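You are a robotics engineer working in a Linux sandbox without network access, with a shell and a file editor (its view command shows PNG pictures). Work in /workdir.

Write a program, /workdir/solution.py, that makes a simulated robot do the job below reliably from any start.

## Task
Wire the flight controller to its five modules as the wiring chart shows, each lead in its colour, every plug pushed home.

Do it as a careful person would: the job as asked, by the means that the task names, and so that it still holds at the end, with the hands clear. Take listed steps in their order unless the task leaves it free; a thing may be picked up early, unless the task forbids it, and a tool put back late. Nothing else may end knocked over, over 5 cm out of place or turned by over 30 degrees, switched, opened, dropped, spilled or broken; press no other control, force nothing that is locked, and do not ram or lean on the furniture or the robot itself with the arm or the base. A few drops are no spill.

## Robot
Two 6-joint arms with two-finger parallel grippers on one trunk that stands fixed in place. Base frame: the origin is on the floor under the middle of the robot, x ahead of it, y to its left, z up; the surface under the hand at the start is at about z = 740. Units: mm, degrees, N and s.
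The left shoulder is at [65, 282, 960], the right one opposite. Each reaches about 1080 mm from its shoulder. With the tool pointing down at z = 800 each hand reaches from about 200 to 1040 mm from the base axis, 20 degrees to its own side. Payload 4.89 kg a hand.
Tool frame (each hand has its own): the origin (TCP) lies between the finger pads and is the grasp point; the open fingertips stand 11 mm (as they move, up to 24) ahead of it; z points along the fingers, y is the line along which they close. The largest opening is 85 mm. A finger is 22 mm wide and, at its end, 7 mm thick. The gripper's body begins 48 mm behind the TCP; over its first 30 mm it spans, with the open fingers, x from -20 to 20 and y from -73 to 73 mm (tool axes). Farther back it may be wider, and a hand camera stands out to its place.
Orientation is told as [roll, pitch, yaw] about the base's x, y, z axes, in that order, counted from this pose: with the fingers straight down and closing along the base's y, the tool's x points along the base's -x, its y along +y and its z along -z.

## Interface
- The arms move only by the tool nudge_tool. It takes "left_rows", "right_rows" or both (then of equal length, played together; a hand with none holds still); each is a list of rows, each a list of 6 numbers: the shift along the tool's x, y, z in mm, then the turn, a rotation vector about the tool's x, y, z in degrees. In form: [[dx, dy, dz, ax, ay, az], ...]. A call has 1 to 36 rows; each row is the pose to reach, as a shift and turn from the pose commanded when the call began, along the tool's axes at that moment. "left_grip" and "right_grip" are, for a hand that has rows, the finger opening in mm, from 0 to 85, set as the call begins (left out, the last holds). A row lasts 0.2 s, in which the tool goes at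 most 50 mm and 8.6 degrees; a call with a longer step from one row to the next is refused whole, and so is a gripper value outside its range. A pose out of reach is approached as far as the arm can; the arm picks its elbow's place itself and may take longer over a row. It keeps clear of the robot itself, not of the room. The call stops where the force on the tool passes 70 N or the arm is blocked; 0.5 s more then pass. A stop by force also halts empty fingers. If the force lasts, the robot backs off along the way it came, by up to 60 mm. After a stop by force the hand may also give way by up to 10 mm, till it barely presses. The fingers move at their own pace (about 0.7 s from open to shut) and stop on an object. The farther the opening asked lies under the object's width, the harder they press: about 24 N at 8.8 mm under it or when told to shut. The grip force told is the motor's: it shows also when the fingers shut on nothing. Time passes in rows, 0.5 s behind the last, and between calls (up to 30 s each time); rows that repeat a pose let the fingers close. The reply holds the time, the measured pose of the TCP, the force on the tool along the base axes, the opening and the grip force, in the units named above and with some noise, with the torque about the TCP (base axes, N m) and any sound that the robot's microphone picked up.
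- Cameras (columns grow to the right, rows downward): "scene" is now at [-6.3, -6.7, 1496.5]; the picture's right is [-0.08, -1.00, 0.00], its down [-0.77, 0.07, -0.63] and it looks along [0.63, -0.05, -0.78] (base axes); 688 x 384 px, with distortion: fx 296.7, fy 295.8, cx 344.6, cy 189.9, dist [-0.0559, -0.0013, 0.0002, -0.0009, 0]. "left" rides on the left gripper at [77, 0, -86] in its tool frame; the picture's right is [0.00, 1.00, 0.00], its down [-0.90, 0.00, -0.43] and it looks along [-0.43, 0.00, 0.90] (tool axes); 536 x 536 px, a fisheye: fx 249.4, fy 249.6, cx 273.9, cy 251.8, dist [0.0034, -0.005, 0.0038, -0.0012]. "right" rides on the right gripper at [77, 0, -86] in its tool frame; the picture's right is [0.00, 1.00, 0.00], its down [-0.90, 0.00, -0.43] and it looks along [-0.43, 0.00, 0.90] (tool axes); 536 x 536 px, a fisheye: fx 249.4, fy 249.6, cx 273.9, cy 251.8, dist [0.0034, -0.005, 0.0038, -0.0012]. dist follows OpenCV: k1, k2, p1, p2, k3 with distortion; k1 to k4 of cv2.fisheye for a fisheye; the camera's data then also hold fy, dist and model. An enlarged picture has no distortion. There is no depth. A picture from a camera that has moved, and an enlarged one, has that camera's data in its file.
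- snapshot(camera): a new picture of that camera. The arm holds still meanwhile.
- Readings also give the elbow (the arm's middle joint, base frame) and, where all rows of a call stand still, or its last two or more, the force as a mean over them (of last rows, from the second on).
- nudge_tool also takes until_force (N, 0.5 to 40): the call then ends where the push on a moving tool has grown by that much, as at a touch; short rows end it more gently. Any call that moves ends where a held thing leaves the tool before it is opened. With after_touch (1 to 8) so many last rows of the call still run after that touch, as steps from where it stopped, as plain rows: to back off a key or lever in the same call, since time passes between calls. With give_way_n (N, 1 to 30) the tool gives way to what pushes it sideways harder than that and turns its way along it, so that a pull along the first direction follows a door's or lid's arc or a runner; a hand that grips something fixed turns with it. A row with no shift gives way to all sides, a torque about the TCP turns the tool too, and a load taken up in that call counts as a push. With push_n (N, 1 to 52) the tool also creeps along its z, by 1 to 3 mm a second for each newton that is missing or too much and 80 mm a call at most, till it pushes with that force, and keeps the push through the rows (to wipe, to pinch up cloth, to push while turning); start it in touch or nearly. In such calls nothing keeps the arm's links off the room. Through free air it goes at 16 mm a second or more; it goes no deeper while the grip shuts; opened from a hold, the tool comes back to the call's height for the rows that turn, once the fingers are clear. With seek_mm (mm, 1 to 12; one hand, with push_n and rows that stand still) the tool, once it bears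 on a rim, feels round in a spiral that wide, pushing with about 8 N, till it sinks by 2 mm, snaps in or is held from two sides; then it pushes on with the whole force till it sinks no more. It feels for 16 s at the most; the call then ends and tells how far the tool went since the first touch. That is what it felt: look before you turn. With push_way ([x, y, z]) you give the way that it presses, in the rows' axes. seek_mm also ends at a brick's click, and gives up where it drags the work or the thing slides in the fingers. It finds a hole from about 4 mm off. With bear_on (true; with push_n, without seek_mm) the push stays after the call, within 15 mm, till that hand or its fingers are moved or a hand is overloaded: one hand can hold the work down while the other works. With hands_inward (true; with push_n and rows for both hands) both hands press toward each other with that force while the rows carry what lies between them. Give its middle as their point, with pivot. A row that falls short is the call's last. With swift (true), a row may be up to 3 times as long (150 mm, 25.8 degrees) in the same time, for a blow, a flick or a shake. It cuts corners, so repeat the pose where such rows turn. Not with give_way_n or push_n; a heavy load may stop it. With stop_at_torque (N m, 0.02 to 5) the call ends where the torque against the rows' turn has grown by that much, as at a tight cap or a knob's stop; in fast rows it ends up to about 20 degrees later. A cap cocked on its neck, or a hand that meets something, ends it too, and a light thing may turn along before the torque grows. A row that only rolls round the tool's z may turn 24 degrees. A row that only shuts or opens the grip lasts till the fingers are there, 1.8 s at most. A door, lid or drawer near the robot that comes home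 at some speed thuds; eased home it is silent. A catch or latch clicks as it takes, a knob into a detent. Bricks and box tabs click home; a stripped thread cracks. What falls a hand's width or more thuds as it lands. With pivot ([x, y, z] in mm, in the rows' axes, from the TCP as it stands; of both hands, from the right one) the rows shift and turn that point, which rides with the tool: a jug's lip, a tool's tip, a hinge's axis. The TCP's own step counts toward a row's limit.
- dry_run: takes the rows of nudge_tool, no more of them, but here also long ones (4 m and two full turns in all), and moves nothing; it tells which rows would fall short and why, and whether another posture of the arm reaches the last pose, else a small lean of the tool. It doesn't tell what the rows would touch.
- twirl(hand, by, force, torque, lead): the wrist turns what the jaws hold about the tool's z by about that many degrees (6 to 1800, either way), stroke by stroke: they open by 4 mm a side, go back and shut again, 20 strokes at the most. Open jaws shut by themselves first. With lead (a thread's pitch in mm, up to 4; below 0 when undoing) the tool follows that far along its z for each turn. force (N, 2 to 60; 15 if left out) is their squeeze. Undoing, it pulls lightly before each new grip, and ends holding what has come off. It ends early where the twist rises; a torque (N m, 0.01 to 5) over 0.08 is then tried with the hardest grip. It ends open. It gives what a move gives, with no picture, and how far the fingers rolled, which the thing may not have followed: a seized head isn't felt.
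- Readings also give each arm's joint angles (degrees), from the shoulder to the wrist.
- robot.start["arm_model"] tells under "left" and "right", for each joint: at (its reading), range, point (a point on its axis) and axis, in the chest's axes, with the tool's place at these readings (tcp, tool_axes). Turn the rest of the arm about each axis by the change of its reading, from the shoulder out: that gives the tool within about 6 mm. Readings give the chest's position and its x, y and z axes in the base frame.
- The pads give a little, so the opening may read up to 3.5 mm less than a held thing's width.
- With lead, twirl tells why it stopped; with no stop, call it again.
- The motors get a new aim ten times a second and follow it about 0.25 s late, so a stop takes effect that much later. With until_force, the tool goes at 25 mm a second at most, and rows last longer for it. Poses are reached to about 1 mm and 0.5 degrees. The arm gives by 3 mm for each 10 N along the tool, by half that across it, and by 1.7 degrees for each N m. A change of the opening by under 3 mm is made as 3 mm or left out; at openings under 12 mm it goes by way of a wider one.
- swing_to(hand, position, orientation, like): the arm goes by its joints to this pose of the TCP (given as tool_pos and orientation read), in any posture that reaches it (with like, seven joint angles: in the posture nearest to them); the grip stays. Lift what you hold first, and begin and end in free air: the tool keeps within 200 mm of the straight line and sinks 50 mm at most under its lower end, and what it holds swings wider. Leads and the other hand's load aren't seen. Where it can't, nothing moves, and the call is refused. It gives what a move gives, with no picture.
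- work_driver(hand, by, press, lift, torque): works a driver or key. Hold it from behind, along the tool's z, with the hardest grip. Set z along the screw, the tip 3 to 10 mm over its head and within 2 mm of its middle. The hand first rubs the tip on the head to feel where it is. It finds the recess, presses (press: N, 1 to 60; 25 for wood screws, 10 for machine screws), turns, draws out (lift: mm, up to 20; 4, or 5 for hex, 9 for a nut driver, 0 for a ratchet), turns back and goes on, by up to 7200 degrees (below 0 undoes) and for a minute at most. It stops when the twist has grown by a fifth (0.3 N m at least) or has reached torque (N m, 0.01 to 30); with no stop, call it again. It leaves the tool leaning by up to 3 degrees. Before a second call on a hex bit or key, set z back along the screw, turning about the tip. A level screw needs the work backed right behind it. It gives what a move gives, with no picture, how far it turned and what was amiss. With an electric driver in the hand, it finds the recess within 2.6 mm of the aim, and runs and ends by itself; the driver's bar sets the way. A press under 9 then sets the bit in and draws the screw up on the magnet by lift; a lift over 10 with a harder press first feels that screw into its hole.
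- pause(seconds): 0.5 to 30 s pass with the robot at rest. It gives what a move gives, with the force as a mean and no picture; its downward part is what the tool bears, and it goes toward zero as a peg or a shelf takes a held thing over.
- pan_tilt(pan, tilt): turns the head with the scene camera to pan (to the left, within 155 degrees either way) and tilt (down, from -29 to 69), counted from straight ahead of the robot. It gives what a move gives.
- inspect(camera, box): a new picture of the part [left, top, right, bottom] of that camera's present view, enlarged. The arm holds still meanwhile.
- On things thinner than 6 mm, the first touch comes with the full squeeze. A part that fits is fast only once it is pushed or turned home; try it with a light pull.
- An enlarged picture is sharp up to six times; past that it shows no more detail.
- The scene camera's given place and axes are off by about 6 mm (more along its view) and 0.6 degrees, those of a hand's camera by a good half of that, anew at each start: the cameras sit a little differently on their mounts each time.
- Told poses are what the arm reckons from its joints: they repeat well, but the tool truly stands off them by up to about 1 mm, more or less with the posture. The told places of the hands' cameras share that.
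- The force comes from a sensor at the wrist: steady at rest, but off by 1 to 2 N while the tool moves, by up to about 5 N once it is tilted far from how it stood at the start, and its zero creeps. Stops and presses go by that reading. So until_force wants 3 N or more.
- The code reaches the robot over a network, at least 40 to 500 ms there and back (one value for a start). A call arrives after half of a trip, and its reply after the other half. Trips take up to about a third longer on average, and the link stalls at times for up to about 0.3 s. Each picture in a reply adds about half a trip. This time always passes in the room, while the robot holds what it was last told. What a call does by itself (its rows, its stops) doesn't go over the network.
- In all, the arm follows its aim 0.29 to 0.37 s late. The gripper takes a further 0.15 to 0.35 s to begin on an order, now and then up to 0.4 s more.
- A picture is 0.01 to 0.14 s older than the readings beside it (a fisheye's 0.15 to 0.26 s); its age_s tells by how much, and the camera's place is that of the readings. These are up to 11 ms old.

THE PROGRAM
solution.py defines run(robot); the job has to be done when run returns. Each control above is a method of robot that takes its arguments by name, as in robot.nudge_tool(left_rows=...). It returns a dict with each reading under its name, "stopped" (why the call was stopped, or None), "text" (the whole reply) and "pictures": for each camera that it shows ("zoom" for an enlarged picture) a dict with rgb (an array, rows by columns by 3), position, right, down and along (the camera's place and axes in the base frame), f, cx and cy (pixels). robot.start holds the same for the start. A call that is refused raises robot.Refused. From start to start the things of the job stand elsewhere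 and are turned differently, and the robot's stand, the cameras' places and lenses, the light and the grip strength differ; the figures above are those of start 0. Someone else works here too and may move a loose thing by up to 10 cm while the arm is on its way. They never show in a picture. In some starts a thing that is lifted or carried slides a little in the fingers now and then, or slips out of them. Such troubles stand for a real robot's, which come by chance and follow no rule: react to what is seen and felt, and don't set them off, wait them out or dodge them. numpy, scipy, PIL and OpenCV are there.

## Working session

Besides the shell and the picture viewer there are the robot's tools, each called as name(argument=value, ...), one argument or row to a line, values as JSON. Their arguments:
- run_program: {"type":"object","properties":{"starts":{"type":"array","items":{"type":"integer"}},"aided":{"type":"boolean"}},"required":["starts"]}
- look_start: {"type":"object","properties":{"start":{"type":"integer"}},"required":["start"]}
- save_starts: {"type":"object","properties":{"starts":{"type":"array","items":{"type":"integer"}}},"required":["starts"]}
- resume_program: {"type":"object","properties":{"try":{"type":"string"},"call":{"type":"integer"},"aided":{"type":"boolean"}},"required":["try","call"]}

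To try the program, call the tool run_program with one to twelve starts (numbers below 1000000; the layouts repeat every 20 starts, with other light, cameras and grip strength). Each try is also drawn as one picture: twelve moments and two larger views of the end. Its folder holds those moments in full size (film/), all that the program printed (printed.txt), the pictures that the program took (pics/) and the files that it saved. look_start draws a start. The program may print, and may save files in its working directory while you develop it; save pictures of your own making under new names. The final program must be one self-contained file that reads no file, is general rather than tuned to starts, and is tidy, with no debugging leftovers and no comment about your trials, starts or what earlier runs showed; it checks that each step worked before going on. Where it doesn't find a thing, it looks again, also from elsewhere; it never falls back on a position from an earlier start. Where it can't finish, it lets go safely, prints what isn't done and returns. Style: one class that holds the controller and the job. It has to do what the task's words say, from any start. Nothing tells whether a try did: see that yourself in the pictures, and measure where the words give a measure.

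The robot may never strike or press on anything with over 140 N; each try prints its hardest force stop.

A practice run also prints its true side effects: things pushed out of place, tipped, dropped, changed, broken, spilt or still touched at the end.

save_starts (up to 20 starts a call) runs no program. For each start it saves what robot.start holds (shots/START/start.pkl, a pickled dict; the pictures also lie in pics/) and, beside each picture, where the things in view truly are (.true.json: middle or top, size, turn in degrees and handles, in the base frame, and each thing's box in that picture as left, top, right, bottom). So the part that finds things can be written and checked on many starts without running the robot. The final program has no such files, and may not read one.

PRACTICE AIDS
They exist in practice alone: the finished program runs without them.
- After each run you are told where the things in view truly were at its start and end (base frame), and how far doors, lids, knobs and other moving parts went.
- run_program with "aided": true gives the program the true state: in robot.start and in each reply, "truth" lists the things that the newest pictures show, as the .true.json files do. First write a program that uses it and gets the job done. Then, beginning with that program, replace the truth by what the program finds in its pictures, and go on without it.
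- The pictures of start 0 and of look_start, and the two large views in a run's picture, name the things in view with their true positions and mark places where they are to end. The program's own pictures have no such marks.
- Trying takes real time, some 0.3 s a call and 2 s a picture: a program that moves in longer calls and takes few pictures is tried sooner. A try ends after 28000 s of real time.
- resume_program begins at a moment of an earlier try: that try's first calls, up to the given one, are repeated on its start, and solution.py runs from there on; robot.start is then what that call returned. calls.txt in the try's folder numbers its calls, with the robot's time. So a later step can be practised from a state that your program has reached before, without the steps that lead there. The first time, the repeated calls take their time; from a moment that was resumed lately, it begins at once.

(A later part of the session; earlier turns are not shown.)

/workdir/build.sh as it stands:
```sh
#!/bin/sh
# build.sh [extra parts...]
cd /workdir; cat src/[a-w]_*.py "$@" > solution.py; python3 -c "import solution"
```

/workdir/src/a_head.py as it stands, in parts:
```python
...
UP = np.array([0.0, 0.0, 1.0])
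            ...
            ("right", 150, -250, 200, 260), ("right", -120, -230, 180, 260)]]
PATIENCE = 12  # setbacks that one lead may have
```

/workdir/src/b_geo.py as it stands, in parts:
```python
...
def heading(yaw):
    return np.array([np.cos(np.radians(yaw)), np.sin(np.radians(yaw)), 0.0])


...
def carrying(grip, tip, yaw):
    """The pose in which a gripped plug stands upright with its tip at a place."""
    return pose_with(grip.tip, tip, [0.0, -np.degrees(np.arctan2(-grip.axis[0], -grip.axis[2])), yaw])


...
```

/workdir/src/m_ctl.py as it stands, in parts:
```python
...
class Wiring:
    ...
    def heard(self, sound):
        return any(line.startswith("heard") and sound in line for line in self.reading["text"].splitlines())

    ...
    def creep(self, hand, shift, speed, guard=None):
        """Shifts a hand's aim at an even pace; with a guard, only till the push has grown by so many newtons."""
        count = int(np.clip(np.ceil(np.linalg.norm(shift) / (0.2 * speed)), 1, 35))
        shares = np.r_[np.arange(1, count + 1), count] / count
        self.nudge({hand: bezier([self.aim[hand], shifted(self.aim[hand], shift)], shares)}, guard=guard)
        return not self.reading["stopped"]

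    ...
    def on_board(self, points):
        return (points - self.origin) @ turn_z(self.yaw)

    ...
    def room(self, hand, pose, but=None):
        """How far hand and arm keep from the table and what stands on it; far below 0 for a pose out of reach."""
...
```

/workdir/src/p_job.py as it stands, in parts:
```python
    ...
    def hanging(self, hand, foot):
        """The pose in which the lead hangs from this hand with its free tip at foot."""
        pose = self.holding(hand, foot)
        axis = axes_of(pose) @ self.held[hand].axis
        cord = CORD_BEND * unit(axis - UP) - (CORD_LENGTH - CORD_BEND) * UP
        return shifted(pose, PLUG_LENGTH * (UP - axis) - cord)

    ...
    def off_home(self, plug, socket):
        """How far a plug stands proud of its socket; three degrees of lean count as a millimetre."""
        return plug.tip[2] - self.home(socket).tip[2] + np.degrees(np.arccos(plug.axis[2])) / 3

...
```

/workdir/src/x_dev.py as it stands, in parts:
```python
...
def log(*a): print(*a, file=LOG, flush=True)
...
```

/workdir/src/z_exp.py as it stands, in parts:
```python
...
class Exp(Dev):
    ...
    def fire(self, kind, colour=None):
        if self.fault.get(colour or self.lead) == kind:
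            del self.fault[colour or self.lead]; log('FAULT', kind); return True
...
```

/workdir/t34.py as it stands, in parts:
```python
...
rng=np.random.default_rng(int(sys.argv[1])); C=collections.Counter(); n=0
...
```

```bash
cd /workdir && cat src/p_job.py src/q_run.py src/w_main.py
```

```text
    # ------------------------------------------------------------ taking a lead

    def descend(self, hand, pose):
        """Lowers the open fingers to the table, feeling for anything under them."""
        self.glide({hand: raised(pose, 18)}, speed=120, grip=20)
        self.creep(hand, (pose - self.pose(hand))[:3], 20, guard=8)
        if self.pose(hand)[2] > pose[2] + 2.5:
            raise RuntimeError("the fingers came down on something")

    def pick_up(self, grasp):
        """Takes a plug off the table."""
        hand, self.lead = grasp.hand, grasp.colour
        self.tried += 2 * [grasp.plug.tip]
        pose = self.table_grasp(hand, grasp.plug, grasp.style)
        self.glide({hand: [raised(pose, 220), raised(pose, 70)]}, grip=34)
        plug = self.locate(hand, grasp.plug, "lying")
        if plug is None:
            raise RuntimeError("the plug no longer lies where it was seen")
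        pose = self.table_grasp(hand, plug, grasp.style)
        landing = shifted(pose, -grasp.run_up * heading(pose[5]))
        if not (self.can_grasp(hand, pose) and self.can_grasp(hand, landing)):
            raise RuntimeError("there is no room for the fingers")
        self.descend(hand, landing)
        if grasp.run_up and not self.creep(hand, (pose - landing)[:3], 20, guard=8):
            raise RuntimeError("something is in the way of the fingers")
        self.close_on(hand, plug)
        self.tried.pop()
        self.loose_end = grasp.far_end
        self.glide({hand: raised(pose, 60)}, speed=100)
        self.measure_grip(hand)

    def draw_out(self, grasp):
        """Takes a lead by its cord and lays it out before the board, where its plugs lie free."""
        hand, self.lead = grasp.hand, grasp.colour
        self.tried.append(grasp.cord.middle)
        self.setbacks[self.lead] += 1
        self.glide({hand: [raised(grasp.pose, 220), raised(grasp.pose, 70)]}, grip=28)
        self.descend(hand, grasp.pose)
        self.set_fingers(hand, 0)
        if self.gap(hand) < 1:
            raise RuntimeError("the fingers did not close on the cord")
        self.glide({hand: raised(grasp.pose, 150)}, speed=80)
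        angles = [0.0, 0.0, 90.0 * SIDE[hand]]
        self.glide({hand: [np.r_[place + 450 * UP, angles] for place in self.way_round(grasp.cord.middle)]}, speed=150)
        aside = self.front() + 150 * SIDE[hand] * heading(self.yaw + 90)
        self.glide({hand: [np.r_[self.front() + 150 * UP, angles], np.r_[aside + 35 * UP, angles]]}, speed=120)
        self.set_fingers(hand, 30)

    def front(self):
        """Where a lead changes hands: on the table before the board."""
        return self.from_board([-160.0, 0.0, -SOCKET_HEIGHT])

    def way_round(self, place):
        """Points on the table that lead from a place round the board to the front."""
        x, y, _ = self.on_board(place)
        wide = np.sign(y) * max(abs(y), 270) if x > -90 else y
        return [*self.from_board([[x, y, -SOCKET_HEIGHT], [x, wide, -SOCKET_HEIGHT], [-160, wide, -SOCKET_HEIGHT]]),
                self.front()]

    def holding(self, hand, tip):
        """The pose in which this hand holds its plug aloft, about level and with its tip at a place."""
        return pose_with(self.held[hand].tip, tip, [0.0, HOLDING_PITCH, HOLDING_YAW * SIDE[hand]])

    def hanging(self, hand, foot):
        """The pose in which the lead hangs from this hand with its free tip at foot."""
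        pose = self.holding(hand, foot)
        axis = axes_of(pose) @ self.held[hand].axis
        cord = CORD_BEND * unit(axis - UP) - (CORD_LENGTH - CORD_BEND) * UP
        return shifted(pose, PLUG_LENGTH * (UP - axis) - cord)

    def carry_to_front(self, hand):
        """Lifts the lead right above its loose end, so that it hardly swings, and takes it to the front."""
        start, _, bend, front = self.way_round(self.loose_end)
        self.loose_end = front
        x, y, _ = self.on_board(start)
        on_board = -70 < x < 160 and abs(y) < 180
        height = (200 if on_board else 50) * UP
        feet = [start + (bend - start) * share for share in np.linspace(0, 1, 21)]
        foot = next((foot for foot in feet if self.room(hand, self.hanging(hand, foot + height)) > 0), front)
        self.glide({hand: [self.way_up(hand), self.hanging(hand, foot - 25 * UP)]}, speed=200)
        self.glide({hand: self.hanging(hand, foot + height)}, speed=50)
        places = [front] if on_board else self.way_round(foot)[1:]
        self.glide({hand: [self.hanging(hand, place + height) for place in places]}, speed=150)

    def hanging_grasp(self, hand, plug):
        yaw = TAKING_YAW * SIDE[hand]
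        lean = np.clip(np.degrees(np.arctan2(plug.axis @ heading(yaw), plug.axis[2])), -15, 15)
        return pose_with(PAD_POINT, plug.tip + 30 * plug.axis, [0.0, UPRIGHT_PITCH + lean, yaw])

    def still_lead(self, holder, plug):
        """Touches the hanging plug on the table till it no longer swings; gives it, or None if it does not show."""
        hand, lifted = OTHER[holder], upright(np.r_[plug.tip[:2], self.table + 32])
        lowest = self.pose(holder)[2] - 120
        height = (self.locate(hand, plug, "swinging") or plug).tip[2]
        for _ in range(6):
            self.glide({holder: raised(self.pose(holder), max(self.table - 7 - height, lowest - self.pose(holder)[2]))},
                       speed=50)
            self.creep(holder, 14 * UP, 4)
            self.glide({holder: raised(self.pose(holder), 25)}, speed=30)
            first = self.locate(hand, lifted, "swinging")
            still = first and self.locate(hand, first, "hanging")
            if still and np.linalg.norm(still.tip - first.tip) < 3:
                break
            height = max((first or lifted).tip[2], lifted.tip[2]) + 1
        return still

    def take_free_end(self, holder):
        """Hangs the lead before the board, where the other hand takes its lower plug."""
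        hand, plug = OTHER[holder], upright(self.front() + 40 * UP)
        self.carry_to_front(holder)
        self.measure_grip(holder)
        self.glide({holder: self.hanging(holder, plug.tip), hand: drawn_back(self.hanging_grasp(hand, plug), 140)})
        self.set_fingers(hand, 70)
        plug = self.still_lead(holder, plug)
        if plug is None:
            self.give_up_grip(holder, "its other plug does not hang free")
        self.glide({hand: drawn_back(self.hanging_grasp(hand, plug), 45)}, speed=150, grip=50)
        plug = self.locate(hand, plug, "hanging")
        if plug is None:
            raise RuntimeError("the hanging plug has moved")
        self.glide({hand: self.hanging_grasp(hand, plug)}, speed=80)
        self.close_on(hand, plug)
        self.measure_grip(hand)

    def lay_down(self, hand):
        """Puts this hand's plug on the table before the board, with its cord drawn out behind it if that is loose."""
        def way_down(holder, x, y, pitch, yaw):
            pose = np.r_[self.from_board([x, y, 52 - SOCKET_HEIGHT]), 0.0, pitch, self.yaw + yaw * SIDE[holder]]
            return [self.way_up(holder), raised(pose, 170), pose]

        side, fixed = SIDE[hand], self.ends_seated(self.lead)
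        if len(self.held) == 2:
            goals = {holder: way_down(holder, -160, 100 * SIDE[holder], -20.0, -80) for holder in self.held}
        elif fixed:
            goals = {hand: way_down(hand, -130, SOCKETS[fixed[0], 1] / 2 - 60 * side, 45.0, 90)}
        else:
            self.carry_to_front(hand)
            self.glide({hand: self.hanging(hand, self.from_board([-160, 220 * side, -SOCKET_HEIGHT]))}, speed=120)
            goals = {hand: way_down(hand, -160, -170 * side, 45.0, 90)[1:]}
        self.glide(goals, speed=160)
        self.set_fingers(hand, 40)

    # ------------------------------------------------------------ plugging in

    def room_at(self, hand, grip, socket, yaw):
        """The room that a hand has when it pushes its plug home; far below 0 if the fingertips would get there first."""
        pose = carrying(grip, self.home(socket).tip, yaw)
        if finger_tips(pose)[:, 2].min() < self.origin[2] + 1:
            return -100.0
        return min(self.room(hand, pose, socket), self.room(hand, raised(pose, 190))) + 4

    def way_in(self, hand, grip, socket):
        """The best yaw for a hand at a socket, and its merit: ports from the front, modules from the hand's side."""
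        port = socket < len(PORTS)
        ways = []
        for turn in np.arange(-60.0, 61.0, 10.0):
            yaw = self.yaw + turn - (0 if port else 60 * SIDE[hand])
            room = self.room_at(hand, grip, socket, yaw)
            cords = self.room_from_cords(carrying(grip, self.home(socket).tip, yaw), socket)
            merit = (min(room, 9) + min(cords, 15) / 4 - abs(turn) / 10
                     + (0 if port else 2 * np.sign(SOCKETS[socket, 1] * SIDE[hand]))
                     - sum(6 for other, tried in self.awkward if other == socket and abs(tried - yaw) < 25))
            ways.append(SimpleNamespace(hand=hand, socket=socket, yaw=yaw, fits=room > 0,
                                        merit=merit if room > 0 else -99))
        return max(ways, key=lambda way: way.merit)

    def plug_in_next(self):
        """Shares the lead's open sockets out between the hands and plugs in the lower plug."""
        hands = sorted(self.held, key=lambda hand: self.pose(hand)[2])
        sockets = [socket for socket in self.wanted[self.lead] if socket not in self.seated]
        plans = [[self.way_in(hand, self.held[hand], socket) for hand, socket in zip(hands, order)]
                 for order in itertools.permutations(sockets)]
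        plan = max(plans, key=lambda ways: sum(way.merit for way in ways))
        for way in plan:
            if not way.fits:
                self.give_up_grip(way.hand, "a plug sits too askew in the fingers")
        self.plug_in(plan[0].hand, plan[0].socket, plan[0].yaw)

    def bring(self, hand, tips, yaw, speed):
        """Takes the held plug, upright, along these places; the other hand keeps the cord slack above it."""
        goals = {hand: [carrying(self.held[hand], tip, yaw) for tip in tips]}
        other = OTHER[hand]
        if other in self.held:
            above = [tip + [0, 30 * SIDE[other], np.interp(tip[2] - self.origin[2], [0, 150], [270, 200])]
                     for tip in tips]
            goals[other] = [self.holding(other, tip) for tip in above]
        self.glide(goals, speed=speed)

    def come_to(self, hand, socket, yaw):
        """Brings the held plug over a socket; where it did not go home before, it sweeps in low to shift a cord."""
        hole, tip, ahead = self.from_board(SOCKETS[socket]), self.held_plug(hand).tip, heading(yaw)
        entry, before = hole + 150 * UP - 40 * ahead, hole + 14 * UP - 30 * ahead
        lift = [np.r_[tip[:2], entry[2] + 60]] if tip[2] < entry[2] else []
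        self.bring(hand, lift + [entry + 30 * UP, entry], yaw, 220)
        if socket not in dict(self.awkward) or self.room(hand, carrying(self.held[hand], before - 11 * UP, yaw)) < 0:
            return self.bring(hand, [before, hole + 14 * UP], yaw, 110)
        self.bring(hand, [before], yaw, 110)
        self.measure_grip(hand)
        for tip in (before - 11 * UP, hole + 3 * UP + 7 * ahead):
            if not self.creep(hand, tip - self.held_plug(hand).tip, 20, guard=8):
                raise RuntimeError("something is in the way of the plug")

    def plug_in(self, hand, socket, yaw):
        """Aims the held plug at a socket by the camera, pushes it home and lets go."""
        hole = self.from_board(SOCKETS[socket])
        self.come_to(hand, socket, yaw)
        for along, across in ((0, 0), (0, 0), (3, 0), (-3, 0), (0, 2.5), (0, -2.5)):
            if not self.measure_grip(hand):
                self.give_up_grip(hand, "the plug does not show in the fingers")
            if self.room_at(hand, self.held[hand], socket, yaw) <= 0:
                raise RuntimeError("the plug has turned in the fingers")
            aim = hole + along * heading(yaw) + across * heading(yaw + 90)
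            self.glide({hand: carrying(self.held[hand], aim + 4 * UP, yaw)}, speed=40)
            if self.push_home(hand):
                return self.let_go(hand, socket)
            self.glide({hand: carrying(self.held[hand], hole + 14 * UP, yaw)}, speed=40)
        self.awkward.append((socket, yaw))
        raise RuntimeError("the plug does not go in")

    def push_home(self, hand):
        """Feels whether the pin enters the hole, and then pushes step by step till the plug snaps in."""
        free = self.force(hand)[2]
        self.creep(hand, -9 * UP, 15)
        snapped = self.heard("snap")
        for _ in range(6):
            height, push = self.pose(hand)[2], self.force(hand)[2] - free
            if snapped or push > 21:
                break
            self.creep(hand, -3 * UP, 15)
            snapped = self.heard("snap")
            if height - self.pose(hand)[2] < 0.5 and push > 8:
                break
        self.creep(hand, max(self.force(hand)[2] - free - 4, 0) / 2.4 * UP, 15)
        return snapped

    def off_home(self, plug, socket):
        """How far a plug stands proud of its socket; three degrees of lean count as a millimetre."""
        return plug.tip[2] - self.home(socket).tip[2] + np.degrees(np.arccos(plug.axis[2])) / 3

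    def let_go(self, hand, socket):
        """Opens the fingers a little, draws the hand out the way it came and sees whether the plug is home."""
        pose = self.pose(hand)
        back = -axes_of(pose)[:, 2]
        self.seated[socket] = self.lead
        self.unchecked = set(self.seated)
        self.set_fingers(hand, 22)
        self.creep(hand, 50 * back, 25, guard=5)
        plug = self.locate(hand, self.home(socket), "seated")
        if plug and self.off_home(plug, socket) > 1.1:
            self.awkward.append((socket, pose[5]))
            self.take_seated(hand, socket, pose)
            self.pull_out(hand)
            raise RuntimeError("the plug did not go right home")
        if not self.creep(hand, 100 * UP - 25 * heading(pose[5]), 25, guard=5):  # a cord has caught on the fingers
            self.doubted = set(self.seated)
            self.set_fingers(hand, 12)
            self.creep(hand, 60 * back, 15, guard=5)

    def reach_for(self, socket, proud=0.0):
        """Takes hold of the plug in a socket with the hand that gets at it best, and gives that hand."""
        self.lead = self.seated[socket]
        way = max((self.way_in(hand, UPRIGHT_GRIP, socket) for hand in SIDE), key=lambda way: way.merit)
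        pose = carrying(UPRIGHT_GRIP, self.home(socket).tip + proud * UP, way.yaw)
        near = drawn_back(pose, 50)
        above = shifted(near, 100 * UP - 25 * heading(way.yaw))
        self.glide({way.hand: [raised(above, 120), above]}, grip=22)
        self.glide({way.hand: near}, speed=80)
        self.awkward.append((socket, way.yaw))
        self.take_seated(way.hand, socket, pose)
        self.awkward.pop()
        return way.hand

    def take_seated(self, hand, socket, pose):
        """Goes straight in to a pose at a seated plug and shuts the fingers on it."""
        if not self.creep(hand, (pose - self.pose(hand))[:3], 25, guard=8):
            raise RuntimeError("something is in the way of the fingers")
        self.set_fingers(hand, 0)
        if self.gap(hand) > PLUG_WIDTH + 2.5:
            raise RuntimeError("the fingers have more than the plug between them")
        del self.seated[socket]
        if self.gap(hand) < 0.8 * PLUG_WIDTH:
            raise RuntimeError("a plug has left its socket")
        self.hold(hand, self.home(socket))

    def pull_out(self, hand):
        """Draws the held plug out of its socket."""
        doubted = self.doubted
        self.creep(hand, 30 * UP, 15)
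        self.doubted = doubted
        self.measure_grip(hand)

    # ------------------------------------------------------------ the job

    def ends_seated(self, colour):
        return [socket for socket in self.wanted[colour] if socket in self.seated]

    def check_plug(self, socket):
        """Sees whether a plug is still home, from up to three sides, and presses it home again if it is not."""
        home, colour = self.home(socket), self.seated[socket]
        hand = "left" if SOCKETS[socket, 1] > 0 else "right"
        plug = self.locate("scene", home, "seated", colour)
        for yaw in (0, -60 * SIDE[hand]):
            if not (plug and plug.colour > 0.6) and self.show(hand, SOCKETS[socket], -20, yaw, 300):
                plug = max(plug, self.locate(hand, home, "seated", colour), key=lambda seen: seen.colour if seen else 0)
        unclear = not (plug and plug.colour > 0.6)
        if (plug and self.off_home(plug, socket) > 1.5) or (unclear and socket in self.doubted):
            self.setbacks[colour] += 2
            self.park()
            hand = self.reach_for(socket, np.clip((plug or home).tip[2] - home.tip[2], 0, 6))
            self.push_home(hand)
            self.let_go(hand, socket)
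        self.unchecked.discard(socket)
        self.doubted.discard(socket)

    def step(self):
        """Does the next thing that the state of the job calls for; False when there is none."""
        self.park()
        to_do = [colour for colour in self.wanted
                 if len(self.ends_seated(colour)) < 2 and self.setbacks[colour] < PATIENCE]
        begun = [colour for colour in to_do if self.ends_seated(colour)]
        to_check = [socket for socket, colour in self.seated.items() if self.setbacks[colour] < PATIENCE
                    and (socket in self.doubted or (socket in self.unchecked and not to_do))]
        if self.held and (self.spoiled or self.lead not in to_do):
            self.lay_down(next(iter(self.spoiled or self.held)))
        elif len(self.held) == 1 and not self.ends_seated(self.lead):
            self.take_free_end(*self.held)
        elif self.held:
            self.plug_in_next()
        elif begun:
            self.fetch_lead(begun[:1])
        elif to_check:
            self.check_plug(to_check[0])
        elif to_do:
            self.fetch_lead([self.lead] if self.lead in to_do and self.setbacks[self.lead] < 4 else to_do)
        else:
            return False
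        return True

    def run(self):
        busy, in_a_row = True, 0
        while busy and self.setbacks[None] < 3 and max(self.setbacks.values()) < PATIENCE + 6:
            try:
                if not self.wanted:
                    self.set_up()
                busy, in_a_row = self.step(), 0
            except (RuntimeError, self.robot.Refused) as trouble:
                print(f"{self.lead or 'no'} lead in work: {trouble}")
                self.setbacks[self.lead] += 1
                in_a_row += 1
                if in_a_row >= 3:
                    self.spoiled = set(self.held)
        self.finish()

    def finish(self):
        """Leaves the hands empty and clear, and tells what is done."""
        try:
            for hand in list(self.held):
                self.set_fingers(hand, 30)
            self.park()
        except (RuntimeError, self.robot.Refused) as trouble:
            print("The hands are not clear:", trouble)
        undone = [colour for colour in COLOURS if list(self.seated.values()).count(colour) < 2]
        print("Not wired: " + ", ".join(undone) if undone else "All five leads are plugged in.")


def run(robot):
    Wiring(robot).run()
```

```bash
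cd /workdir && cat src/x_dev.py src/y_dev.py src/z_exp.py dev.py t34.py; cat forces.py
```

```text
import pickle, time
np.set_printoptions(precision=1, suppress=True, linewidth=200)
LOG = open('log.txt', 'w')
def log(*a): print(*a, file=LOG, flush=True)
class Spy:
    def __init__(s, robot): s.r = robot; s.start = robot.start; s.Refused = robot.Refused; s.truth = []; s.t = 0; s.n = 0
    def __getattr__(s, name):
        def call(**k):
            r = getattr(s.r, name)(**k); s.n += 1
            if r.get('truth') is not None and r.get('pictures'): s.truth = r['truth']
            if name == 'nudge_tool':
                import inspect as I
                who = '<'.join(f.function for f in I.stack()[3:5])
                s.t = r['t']
                extra = [l for l in r['text'].split('\n') if l and not l.startswith(('t:', 'left_', 'right_', 'chest', 'head pan', 'left joints', 'right joints'))]
                for h in SIDE:
                    if h + '_rows' in k:
                        log('%6.1f' % r['t'], who, h[0], len(k[h + '_rows']), np.array(r[h + '_tool_pos']), np.array(r[h + '_orientation']), 'F', np.array(r[h + '_wrist_force']), 'gap', r[h + '_finger_gap'], [e[:60] for e in extra] or '')
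            return r
        return call
def record(view, **k):
    p = dict(view.picture); p['rgb'] = cv2.imencode('.png', p['rgb'])[1]
    with open('rec.pkl', 'ab') as f: pickle.dump(dict(picture=p, **k), f)

class Dev(Wiring):
    def look(self, camera, points):
        self.view = super().look(camera, points); return self.view
    def rec(self, **k):
        record(self.view, origin=self.origin, yaw=self.yaw, t=self.robot.t, **k)
    def locate(self, camera, guess, kind, colour=None):
        p = super().locate(camera, guess, kind, colour)
        self.rec(camera=camera, error=self.error[camera], guess=guess, kind=kind, colour=colour or self.lead, fit=p, pose=self.pose(camera) if camera in SIDE else None)
        log('   look', kind, camera, colour or self.lead, p and ('col %.2f out %.2f' % (p.colour, p.outline), 'off', p.tip - guess.tip, 'turn %.1f' % np.degrees(np.arccos(min(1, p.axis @ guess.axis)))))
        return p
    def survey(self, colours, camera, *a):
        P, C = super().survey(colours, camera, *a)
        self.rec(camera=camera, error=self.error[camera], kind='survey', plugs=P, args=a)
        log('   survey', camera, a[:2], [(c, self.on_board(p.tip)[:2].round(), round(azimuth(p.axis)), 'c' * p.covered, round(p.clutter, 2)) for c in P for p in P[c]])
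        return P, C
    def step(self):
        log('STEP', self.robot.n, self.lead, list(self.held), sorted(self.seated))
        d = {k: v for k, v in self.__dict__.items() if k not in ('robot', 'view')}
        d['wide'] = {c: dict(p, rgb=p['rgb'].shape) for c, p in d['wide'].items()}; d['reading'] = {k: v for k, v in d['reading'].items() if k not in ('pictures', 'truth')}
        with open('states.pkl', 'ab') as f: pickle.dump((self.robot.n, d), f)
        try: return super().step()
        except (RuntimeError, self.robot.Refused) as e:
            log('!!!', repr(e))
            try:
                self.look('scene', self.from_board(corners(np.array([0, 0, 150]), [250, 400, 190])))
                self.rec(camera='scene', error=self.error['scene'], kind='trouble', what=str(e))
            finally: raise
    def finish(self):
        super().finish()
        self.look('scene', self.from_board(corners(np.array([30, 0, 50]), [120, 250, 90])))
        self.rec(kind='final', camera='scene', error=self.error['scene']); print(round(self.robot.t))
STATE = None; CLASS = Dev
def run(robot):
    if STATE is None: return CLASS(Spy(robot)).run()
    import base64, zlib
    w = CLASS.__new__(CLASS); w.robot = Spy(robot); w.robot.n, d = pickle.loads(zlib.decompress(base64.b64decode(STATE))); w.__dict__.update(d)
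    for p in w.wide.values(): p['rgb'] = np.zeros(p['rgb'], np.uint8)
    w.run()

FAULTS = ['slip2', 'slide', 'lay1', 'layfixed', 'unplug', 'cord', 'slipholder', 'sliptaker']
class Exp(Dev):
    def set_up(self):
        super().set_up()
        rng = np.random.default_rng(int(abs(self.origin[0] * 100)))
        self.fault = dict(zip(self.wanted, map(str, rng.permutation(FAULTS)))); self.barred = None
        print(self.fault); log(self.fault)
    def fire(self, kind, colour=None):
        if self.fault.get(colour or self.lead) == kind:
            del self.fault[colour or self.lead]; log('FAULT', kind); return True
    def slip(self, hand):
        self.reading = self.robot.nudge_tool(**{hand + '_rows': [[0] * 6] * 8, hand + '_grip': 30})
        self.nudge({hand: np.tile(self.aim[hand], (3, 1))}, 0)
    def plug_grasps(self, colour, pair):
        if self.barred == colour: return []
        slide = self.fault.get(colour) == 'slide'
        if slide:
            for p in pair: p.clutter = max(p.clutter, 0.16)
        G = list(super().plug_grasps(colour, pair))
        for g in G: g.cost -= 49 * slide
        return G
    def fetch_lead(self, colours):
        if self.fire('cord', colours[0]): self.barred, colours = colours[0], colours[:1]
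        try: super().fetch_lead(colours)
        finally: self.barred = None
    def pick_up(self, grasp):
        self.fire('slide', grasp.colour)
        super().pick_up(grasp)
        if self.fire('lay1'): self.spoiled = set(self.held)
    def bring(self, hand, tips, yaw, speed):
        super().bring(hand, tips, yaw, speed)
        if len(self.held) == 2:
            if self.fire('slipholder'): self.slip(OTHER[hand])
            if self.fire('sliptaker'): self.slip(hand)
    def plug_in_next(self):
        if self.ends_seated(self.lead):
            if self.fire('slip2'): self.slip(*self.held)
            if self.fire('layfixed'): self.give_up_grip(*self.held, 'injected')
            if self.fire('unplug'): self.barred = self.lead; self.slip(*self.held)
        super().plug_in_next()
CLASS = Exp
import glob,pickle,json,sys,time
exec(compile(''.join(open(f).read() for f in sorted(glob.glob('src/[a-w]_*.py'))),'all.py','exec'))
from sheet import sheet
def load(r): return pickle.load(open(glob.glob('runs/'+r)[0]+'/out.pkl','rb'))
np.set_printoptions(precision=2,suppress=True,linewidth=160)
def recs(pattern,kinds=None):
    out=[]
    for d in sorted(glob.glob('runs/'+pattern)):
        try: f=open(d+'/rec.pkl','rb')
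        except FileNotFoundError: continue
        i=0
        while True:
            try: r=pickle.load(f)
            except EOFError: break
            r['id']=d.split('/')[1].replace('start','')+':%d'%i; i+=1
            if kinds is None or r['kind'] in kinds: out.append(r)
    return out
def V(r):
    p=dict(r['picture']); p['rgb']=cv2.imdecode(p['rgb'],1); return make_view(p,r['error'])
_G={}
def gains(run):
    from PIL import Image
    if run in _G: return _G[run]
    d=glob.glob('runs/'+run.replace('_','_start'))[0]; R=recs(d[5:])
    err={r['camera']:r['error'] for r in R}; S=R[0]['origin']+SOCKETS@turn_z(R[0]['yaw']).T; G={}
    for k,f in enumerate(sorted(glob.glob(d+'/pics/*zoom.json'))[:8]):
        cam='scene' if k<2 else 'left' if k<5 else 'right'
        p=json.load(open(f)); p['rgb']=np.array(Image.open(f[:-4]+'png'))[...,:3]; p['position']=np.array(p['position'])
        v=make_view(p,err[cam]); a=np.linspace(0,2*np.pi,24,endpoint=False); sp=np.c_[np.cos(a),np.sin(a),0*a]
        rim=np.median(sample(v.rgb.astype(np.float32),project(v,S[:,None]+5.6*sp)).reshape(-1,3),0)
        G[cam]=rim.max()/rim
    _G[run]=G; return G
def VB(r):
    v=V(r)
    if int(r['id'][:3])<=18: v.rgb=np.clip(v.rgb*gains(r['id'].split(':')[0])[r['camera']],0,255).astype(np.uint8)
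    return v
def states(run):
    out=[]; f=open(glob.glob('runs/'+run)[0]+'/states.pkl','rb')
    while True:
        try: out.append(pickle.load(f))
        except EOFError: return out
def mock(run,i=0):
    w=Wiring.__new__(Wiring); w.__dict__.update(states(run)[i][1]); return w
exec(open('dev.py').read())
import inspect as I, collections
class Mock(Wiring):
    def pose(s,h): return s.aim[h].copy()
    def gap(s,h): return 13 if h in s.held or s.shut else 30
    def force(s,h): return np.zeros(3)
    def heard(s,x): return x=='snap'
    def nudge(s,paths,grip=None,guard=None):
        s.shut=grip==0
        who=[f.function for f in I.stack()[1:5] if f.function not in('glide','creep','set_fingers','bring')][0]
        for h,P in paths.items():
            sp=min(posture(s.arms[h],p[:3],axes_of(p)).spare for p in P)
            rm=min(s.room(h,p) for p in P)
            if sp<0 or (-90<rm<-12 and who not in('plug_in','push_home','let_go')): s.bad.append((who,h,round(sp),round(rm)))
            s.aim[h]=P[-1]
        pts={h:np.vstack([s.aim[h][:3]+HAND_SPHERES[:,:3]@axes_of(s.aim[h]).T]) for h in SIDE}
        s.reading={'stopped':None}
    def locate(s,c,g,k,colour=None): return g
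rng=np.random.default_rng(int(sys.argv[1])); C=collections.Counter(); n=0
for d in sorted(glob.glob('runs/018_*')):
    for k in range(int(sys.argv[2])):
        w=mock(d[5:]); w.__class__=Mock; w.bad=[]; w.shut=False; col=rng.choice(list(w.wanted)); 
        while True:
            p=w.from_board([rng.uniform(-230,300),rng.uniform(-450,450),-28.5]); ax=heading(rng.uniform(-180,180))
            if w.clearance(np.array([p,p+46*ax])).min()>8 and p[0]>330: break
        P=SimpleNamespace(tip=p,axis=ax,clutter=0.3*(rng.random()<0.15),clutter_ahead=0,covered=False)
        G=list(w.plug_grasps(col,[P]))
        if not G: C['no grasp']+=1; continue
        g=min(G,key=lambda g:g.cost); n+=1; C['style%d'%TABLE_GRASPS.index(g.style)]+=1
        try:
            w.pick_up(g)
            if k%3==0: w.lay_down(g.hand); w.park()
            else:
                for _ in range(8):
                    if len(w.seated)==2: break
                    try: w.step()
                    except RuntimeError as e: C[str(e)+str(g.style[0])]+=1
                w.park()
        except RuntimeError as e: w.bad.append(str(e))
        if w.bad: print(d[-3:],w.on_board(p)[:2].round(),round(azimuth(ax)),g.hand,g.style[0],w.bad); C['bad']+=1
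print(n,C)
import re,sys,glob,numpy as np
# python3 forces.py pattern limit -> rows with high force outside pushing
for f in sorted(glob.glob('runs/'+sys.argv[1]+'/log.txt')):
    for n,l in enumerate(open(f)):
        m=re.search(r'F \[([^\]]*)\]',l)
        if m and 'push_home' not in l:
            F=np.array(m.group(1).split(),float)
            if np.linalg.norm(F)>float(sys.argv[2]) or 'stopped' in l or 'heard' in l: print(f[5:-8],n+1,l.strip()[:170])
```

```bash
cd /workdir && python3 - <<'E'
import re
def sub(f,a,b):
    s=open(f).read(); assert s.count(a)==1,(f,a,s.count(a)); open(f,'w').write(s.replace(a,b))
sub('src/a_head.py',"PATIENCE = 12  # setbacks that one lead may have\n","HOME_NEAR, HOME_FAR = 1.05, 1.5  # how far off its home a seated plug may measure, from close by and from afar\nPATIENCE = 12  # setbacks that one lead may have\n\n")
sub('src/p_job.py',"self.off_home(plug, socket) > 1.1:","self.off_home(plug, socket) > HOME_NEAR:")
sub('src/q_run.py',"self.off_home(plug, socket) > 1.5)","self.off_home(plug, socket) > HOME_FAR)")
sub('src/p_job.py',"""        if socket not in dict(self.awkward) or self.room(hand, carrying(self.held[hand], before - 11 * UP, yaw)) < 0:
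""","""        lowest = carrying(self.held[hand], before - 11 * UP, yaw)
        if socket not in dict(self.awkward) or self.room(hand, lowest, socket) < -2:
""")
s=open('t34.py').read()
s=s.replace("w.bad=[]; w.shut=False;","w.bad=[]; w.shut=False; w.unchecked=set(); w.doubted=set(); w.awkward=[]; ")
s=s.replace("g=min(G,key=lambda g:g.cost);","g=min(G,key=lambda g:g.cost)\n        while True:\n            g.far_end=p+rng.uniform(50,400)*heading(rng.uniform(-180,180))\n            if g.far_end[0]>330 and w.on_board(g.far_end)[0]<300: break\n        ")
s=s.replace("         n+=1","        n+=1").replace("print(d[-3:],w.on_board(p)[:2].round(),","print(d[-3:],w.on_board(p)[:2].round(),w.on_board(g.far_end)[:2].round(),")
open('t34.py','w').write(s)
E
./build.sh src/x_dev.py src/y_dev.py; nproc; (time python3 t34.py 1 8) 2>&1 | tail -40
```

```text
2
101 [ 211. -394.] [ 284. -559.] 117 right 35.0 [('carry_to_front', 'right', -12, -100)]
86 Counter({'style0': 64, 'style1': 12, 'style2': 10, 'no grasp': 10, 'a plug sits too askew in the fingers10.0': 6, 'bad': 1})

real	0m40.086s
user	0m39.948s
sys	0m0.091s
```

```bash
cd /workdir && python3 - <<'E'
def sub(f,a,b):
    s=open(f).read(); assert s.count(a)==1,(f,a,s.count(a)); open(f,'w').write(s.replace(a,b))
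sub('src/p_job.py',"wide = np.sign(y) * max(abs(y), 270) if x > -90 else y","wide = np.sign(y) * np.clip(abs(y), 270, 380) if x > -90 else np.clip(y, -380, 380)")
E
(python3 t34.py 2 20 > v/t34_2.txt 2>&1 &) ; python3 t34.py 3 20 2>&1 | tail -30; sleep 10; tail -30 v/t34_2.txt
```

```text
108 [191. 267.] [ 263. -111.] -160 left 55.0 [('carry_to_front', 'left', -12, -100)]
112 [254. 342.] [221. 403.] -139 left 55.0 [('carry_to_front', 'left', -12, -100)]
115 [288. 443.] [289. 254.] -144 left 55.0 [('carry_to_front', 'left', -12, -100)]
115 [263. 409.] [193. 464.] -158 left 55.0 [('carry_to_front', 'left', -12, -100)]
212 Counter({'style0': 153, 'style2': 41, 'no grasp': 28, 'a plug sits too askew in the fingers10.0': 27, 'style1': 18, 'bad': 4})
100 [ 91. 421.] [146. 660.] -164 right 55.0 [('carry_to_front', 'right', -12, -100), ('carry_to_front', 'right', -12, -100)]
103 [ 115. -235.] [263.  12.] 142 right 35.0 [('carry_to_front', 'right', -12, -100)]
108 [264. 311.] [275. 130.] -127 left 55.0 [('carry_to_front', 'left', -12, -100)]
113 [ 293. -448.] [ 197. -456.] 132 right 55.0 [('carry_to_front', 'right', -12, -100)]
114 [134. 361.] [240. 313.] -124 left 55.0 [('carry_to_front', 'left', -12, -100)]
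114 [212. 130.] [233. 198.] -161 left 10.0 [('carry_to_front', 'left', -12, -100)]
114 [279. 133.] [262. -93.] -160 left 35.0 [('carry_to_front', 'left', -12, -100), ('carry_to_front', 'left', -12, -100)]
217 Counter({'style0': 145, 'style2': 53, 'a plug sits too askew in the fingers10.0': 31, 'no grasp': 23, 'style1': 19, 'bad': 7})
```

```bash
cd /workdir && sed -e "s/s.bad.append((who,h,round(sp),round(rm)))/s.bad.append((who,[f.lineno for f in I.stack()[1:5] if f.function==who][0],h,round(sp),round(rm),len(P),[i for i,p in enumerate(P) if posture(s.arms[h],p[:3],axes_of(p)).spare<0],P[0].round(),P[-1].round()))/" -i t34.py && python3 t34.py 3 20 2>&1 | tail -30; cat src/[a-w]_*.py | grep -n "self.glide({hand: \[self.way_up(hand), self.hanging"
```

```text
108 [191. 267.] [ 263. -111.] -160 left 55.0 [('carry_to_front', 1102, 'left', -12, -100, 26, [4, 5, 6, 7, 8, 9, 10, 11, 12], array([ 723.,  185., 1047.,    0.,   19.,   -0.]), array([ 905.,  -66., 1109.,    0.,   55.,  110.]))]
112 [254. 342.] [221. 403.] -139 left 55.0 [('carry_to_front', 1102, 'left', -12, -100, 36, [13, 14, 15, 16, 17, 18, 19, 20, 21, 22, 23, 24, 25, 26, 27], array([731., 307., 984.,   0.,   0., -69.]), array([ 966.,  304., 1108.,    0.,   55.,  110.]))]
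115 [288. 443.] [289. 254.] -144 left 55.0 [('carry_to_front', 1102, 'left', -12, -100, 24, [1, 2, 3, 4, 5, 6, 7, 8, 9, 10, 11, 12, 13, 14], array([ 806.,  366., 1051.,    0.,   20.,   11.]), array([ 958.,  257., 1109.,    0.,   55.,  110.]))]
115 [263. 409.] [193. 464.] -158 left 55.0 [('carry_to_front', 1102, 'left', -12, -100, 25, [3, 4, 5, 6, 7, 8, 9, 10, 11, 12, 13, 14, 15], array([ 760.,  448., 1051.,    0.,   20.,    5.]), array([ 907.,  465., 1109.,    0.,   55.,  110.]))]
212 Counter({'style0': 153, 'style2': 41, 'no grasp': 28, 'a plug sits too askew in the fingers10.0': 27, 'style1': 18, 'bad': 4})
1102:        self.glide({hand: [self.way_up(hand), self.hanging(hand, foot - 25 * UP)]}, speed=200)
```

```bash
cd /workdir && python3 - <<'E'
def sub(f,a,b):
    s=open(f).read(); assert s.count(a)==1,(f,a,s.count(a)); open(f,'w').write(s.replace(a,b))
sub('src/p_job.py',"""        foot = next((foot for foot in feet if self.room(hand, self.hanging(hand, foot + height)) > 0), front)
""","""        reach = height + [50.0, 0.0, 0.0]  # the wrist swings out on its way there
        foot = next((foot for foot in feet if self.room(hand, self.hanging(hand, foot + reach)) > 0), front)
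""")
E
(python3 t34.py 2 20 > v/t34_2.txt 2>&1 &) ; python3 t34.py 3 20 2>&1 | tail -30; sleep 10; tail -30 v/t34_2.txt
```

```text
112 [254. 342.] [221. 403.] -139 left 55.0 [('carry_to_front', 1103, 'left', -12, -100, 36, [15, 16, 17, 18, 19, 20, 21, 22, 23], array([715., 309., 984.,   0.,   0., -69.]), array([ 908.,  301., 1108.,    0.,   55.,  110.]))]
115 [288. 443.] [289. 254.] -144 left 55.0 [('carry_to_front', 1103, 'left', -12, -100, 24, [3, 4, 5, 6, 7, 8, 9, 10, 11], array([ 779.,  368., 1051.,    0.,   20.,   11.]), array([ 913.,  259., 1109.,    0.,   55.,  110.]))]
115 [263. 409.] [193. 464.] -158 left 55.0 [('carry_to_front', 1103, 'left', -12, -100, 25, [5, 6, 7, 8, 9, 10, 11], array([ 739.,  444., 1051.,    0.,   20.,    5.]), array([ 872.,  457., 1109.,    0.,   55.,  110.]))]
212 Counter({'style0': 153, 'style2': 41, 'no grasp': 28, 'a plug sits too askew in the fingers10.0': 27, 'style1': 18, 'bad': 3})
100 [ 91. 421.] [146. 660.] -164 right 55.0 [('carry_to_front', 1103, 'right', -12, -100, 29, [27, 28], array([550., 203., 909.,   0.,  13., 172.]), array([ 500.,  260., 1043.,    0.,   16.,   23.])), ('carry_to_front', 1103, 'right', -12, -100, 29, [0, 1, 2, 3, 4, 5, 6, 7, 8, 9, 10], array([ 502.,  270., 1047.,    0.,   18.,   16.]), array([ 530.,  448., 1109.,    0.,   55., -110.]))]
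108 [264. 311.] [275. 130.] -127 left 55.0 [('carry_to_front', 1103, 'left', -12, -100, 34, [16, 17, 18, 19], array([665., 385., 987.,   0.,   1., -57.]), array([ 917.,  189., 1109.,    0.,   55.,  110.]))]
113 [ 293. -448.] [ 197. -456.] 132 right 55.0 [('carry_to_front', 1103, 'right', -12, -100, 35, [16, 17, 18, 19, 20, 21], array([ 704., -382.,  985.,    0.,    0.,   63.]), array([ 893., -354., 1110.,    0.,   55., -110.]))]
114 [212. 130.] [233. 198.] -161 left 10.0 [('carry_to_front', 1103, 'left', -12, -100, 25, [3, 4, 5, 6, 7, 8, 9, 10], array([ 741.,  242., 1065.,    0.,   24.,    4.]), array([ 897.,  235., 1131.,    0.,   55.,  110.]))]
114 [279. 133.] [262. -93.] -160 left 35.0 [('carry_to_front', 1103, 'left', -12, -100, 25, [22, 23, 24], array([ 782.,  258.,  914.,    0.,   21., -138.]), array([ 729.,   90., 1052.,    0.,   32.,   -7.])), ('carry_to_front', 1103, 'left', -12, -100, 25, [0, 1, 2, 3, 4, 5, 6, 7, 8, 9], array([ 733.,   76., 1057.,    0.,   34.,    0.]), array([ 803., -152., 1121.,    0.,   55.,  110.]))]
217 Counter({'style0': 145, 'style2': 53, 'a plug sits too askew in the fingers10.0': 31, 'no grasp': 23, 'style1': 19, 'bad': 5})
```

```bash
cd /workdir && python3 - <<'E'
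s=open('src/z_exp.py').read()
s=s.replace("FAULTS = ['slip2', 'slide', 'lay1', 'layfixed', 'unplug', 'cord', 'slipholder', 'sliptaker']","FAULTS = ['slip2', 'slide', 'lay1', 'layfixed', 'unplug', 'cord', 'slipholder', 'sliptaker', 'proud1', 'proud2', 'proud3', 'sweep']")
s=s.replace("CLASS = Exp","""    blind = False
    def off_home(self, plug, socket):
        v = super().off_home(plug, socket); log('   off_home', socket, round(v, 2))
        return 0 if self.blind else v
    def plug_in(self, hand, socket, yaw):
        if self.fault.get(self.lead) == 'sweep':
            self.awkward.append((socket, 999))
            if len(self.held) == 1: self.fire('sweep')
        super().plug_in(hand, socket, yaw)
    def let_go(self, hand, socket):
        kind = self.fault.get(self.lead, '')
        if kind.startswith('proud') and (len(self.held) == 1) == (socket % 2 == 0 or len(self.held) == 1):
            self.fire(kind); d = self.doubted
            for _ in range(6):
                self.creep(hand, 2 * UP, 15)
                if self.heard('pop'): break
            self.creep(hand, -3 * UP, 15)
            if kind != 'proud2': self.doubted = d
            else: self.doubted = self.doubted | {socket}
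            self.blind = kind != 'proud1'
        try: super().let_go(hand, socket)
        finally: self.blind = False
CLASS = Exp""")
open('src/z_exp.py','w').write(s)
E
./build.sh src/x_dev.py src/y_dev.py src/z_exp.py
```

```text
(no output)
```

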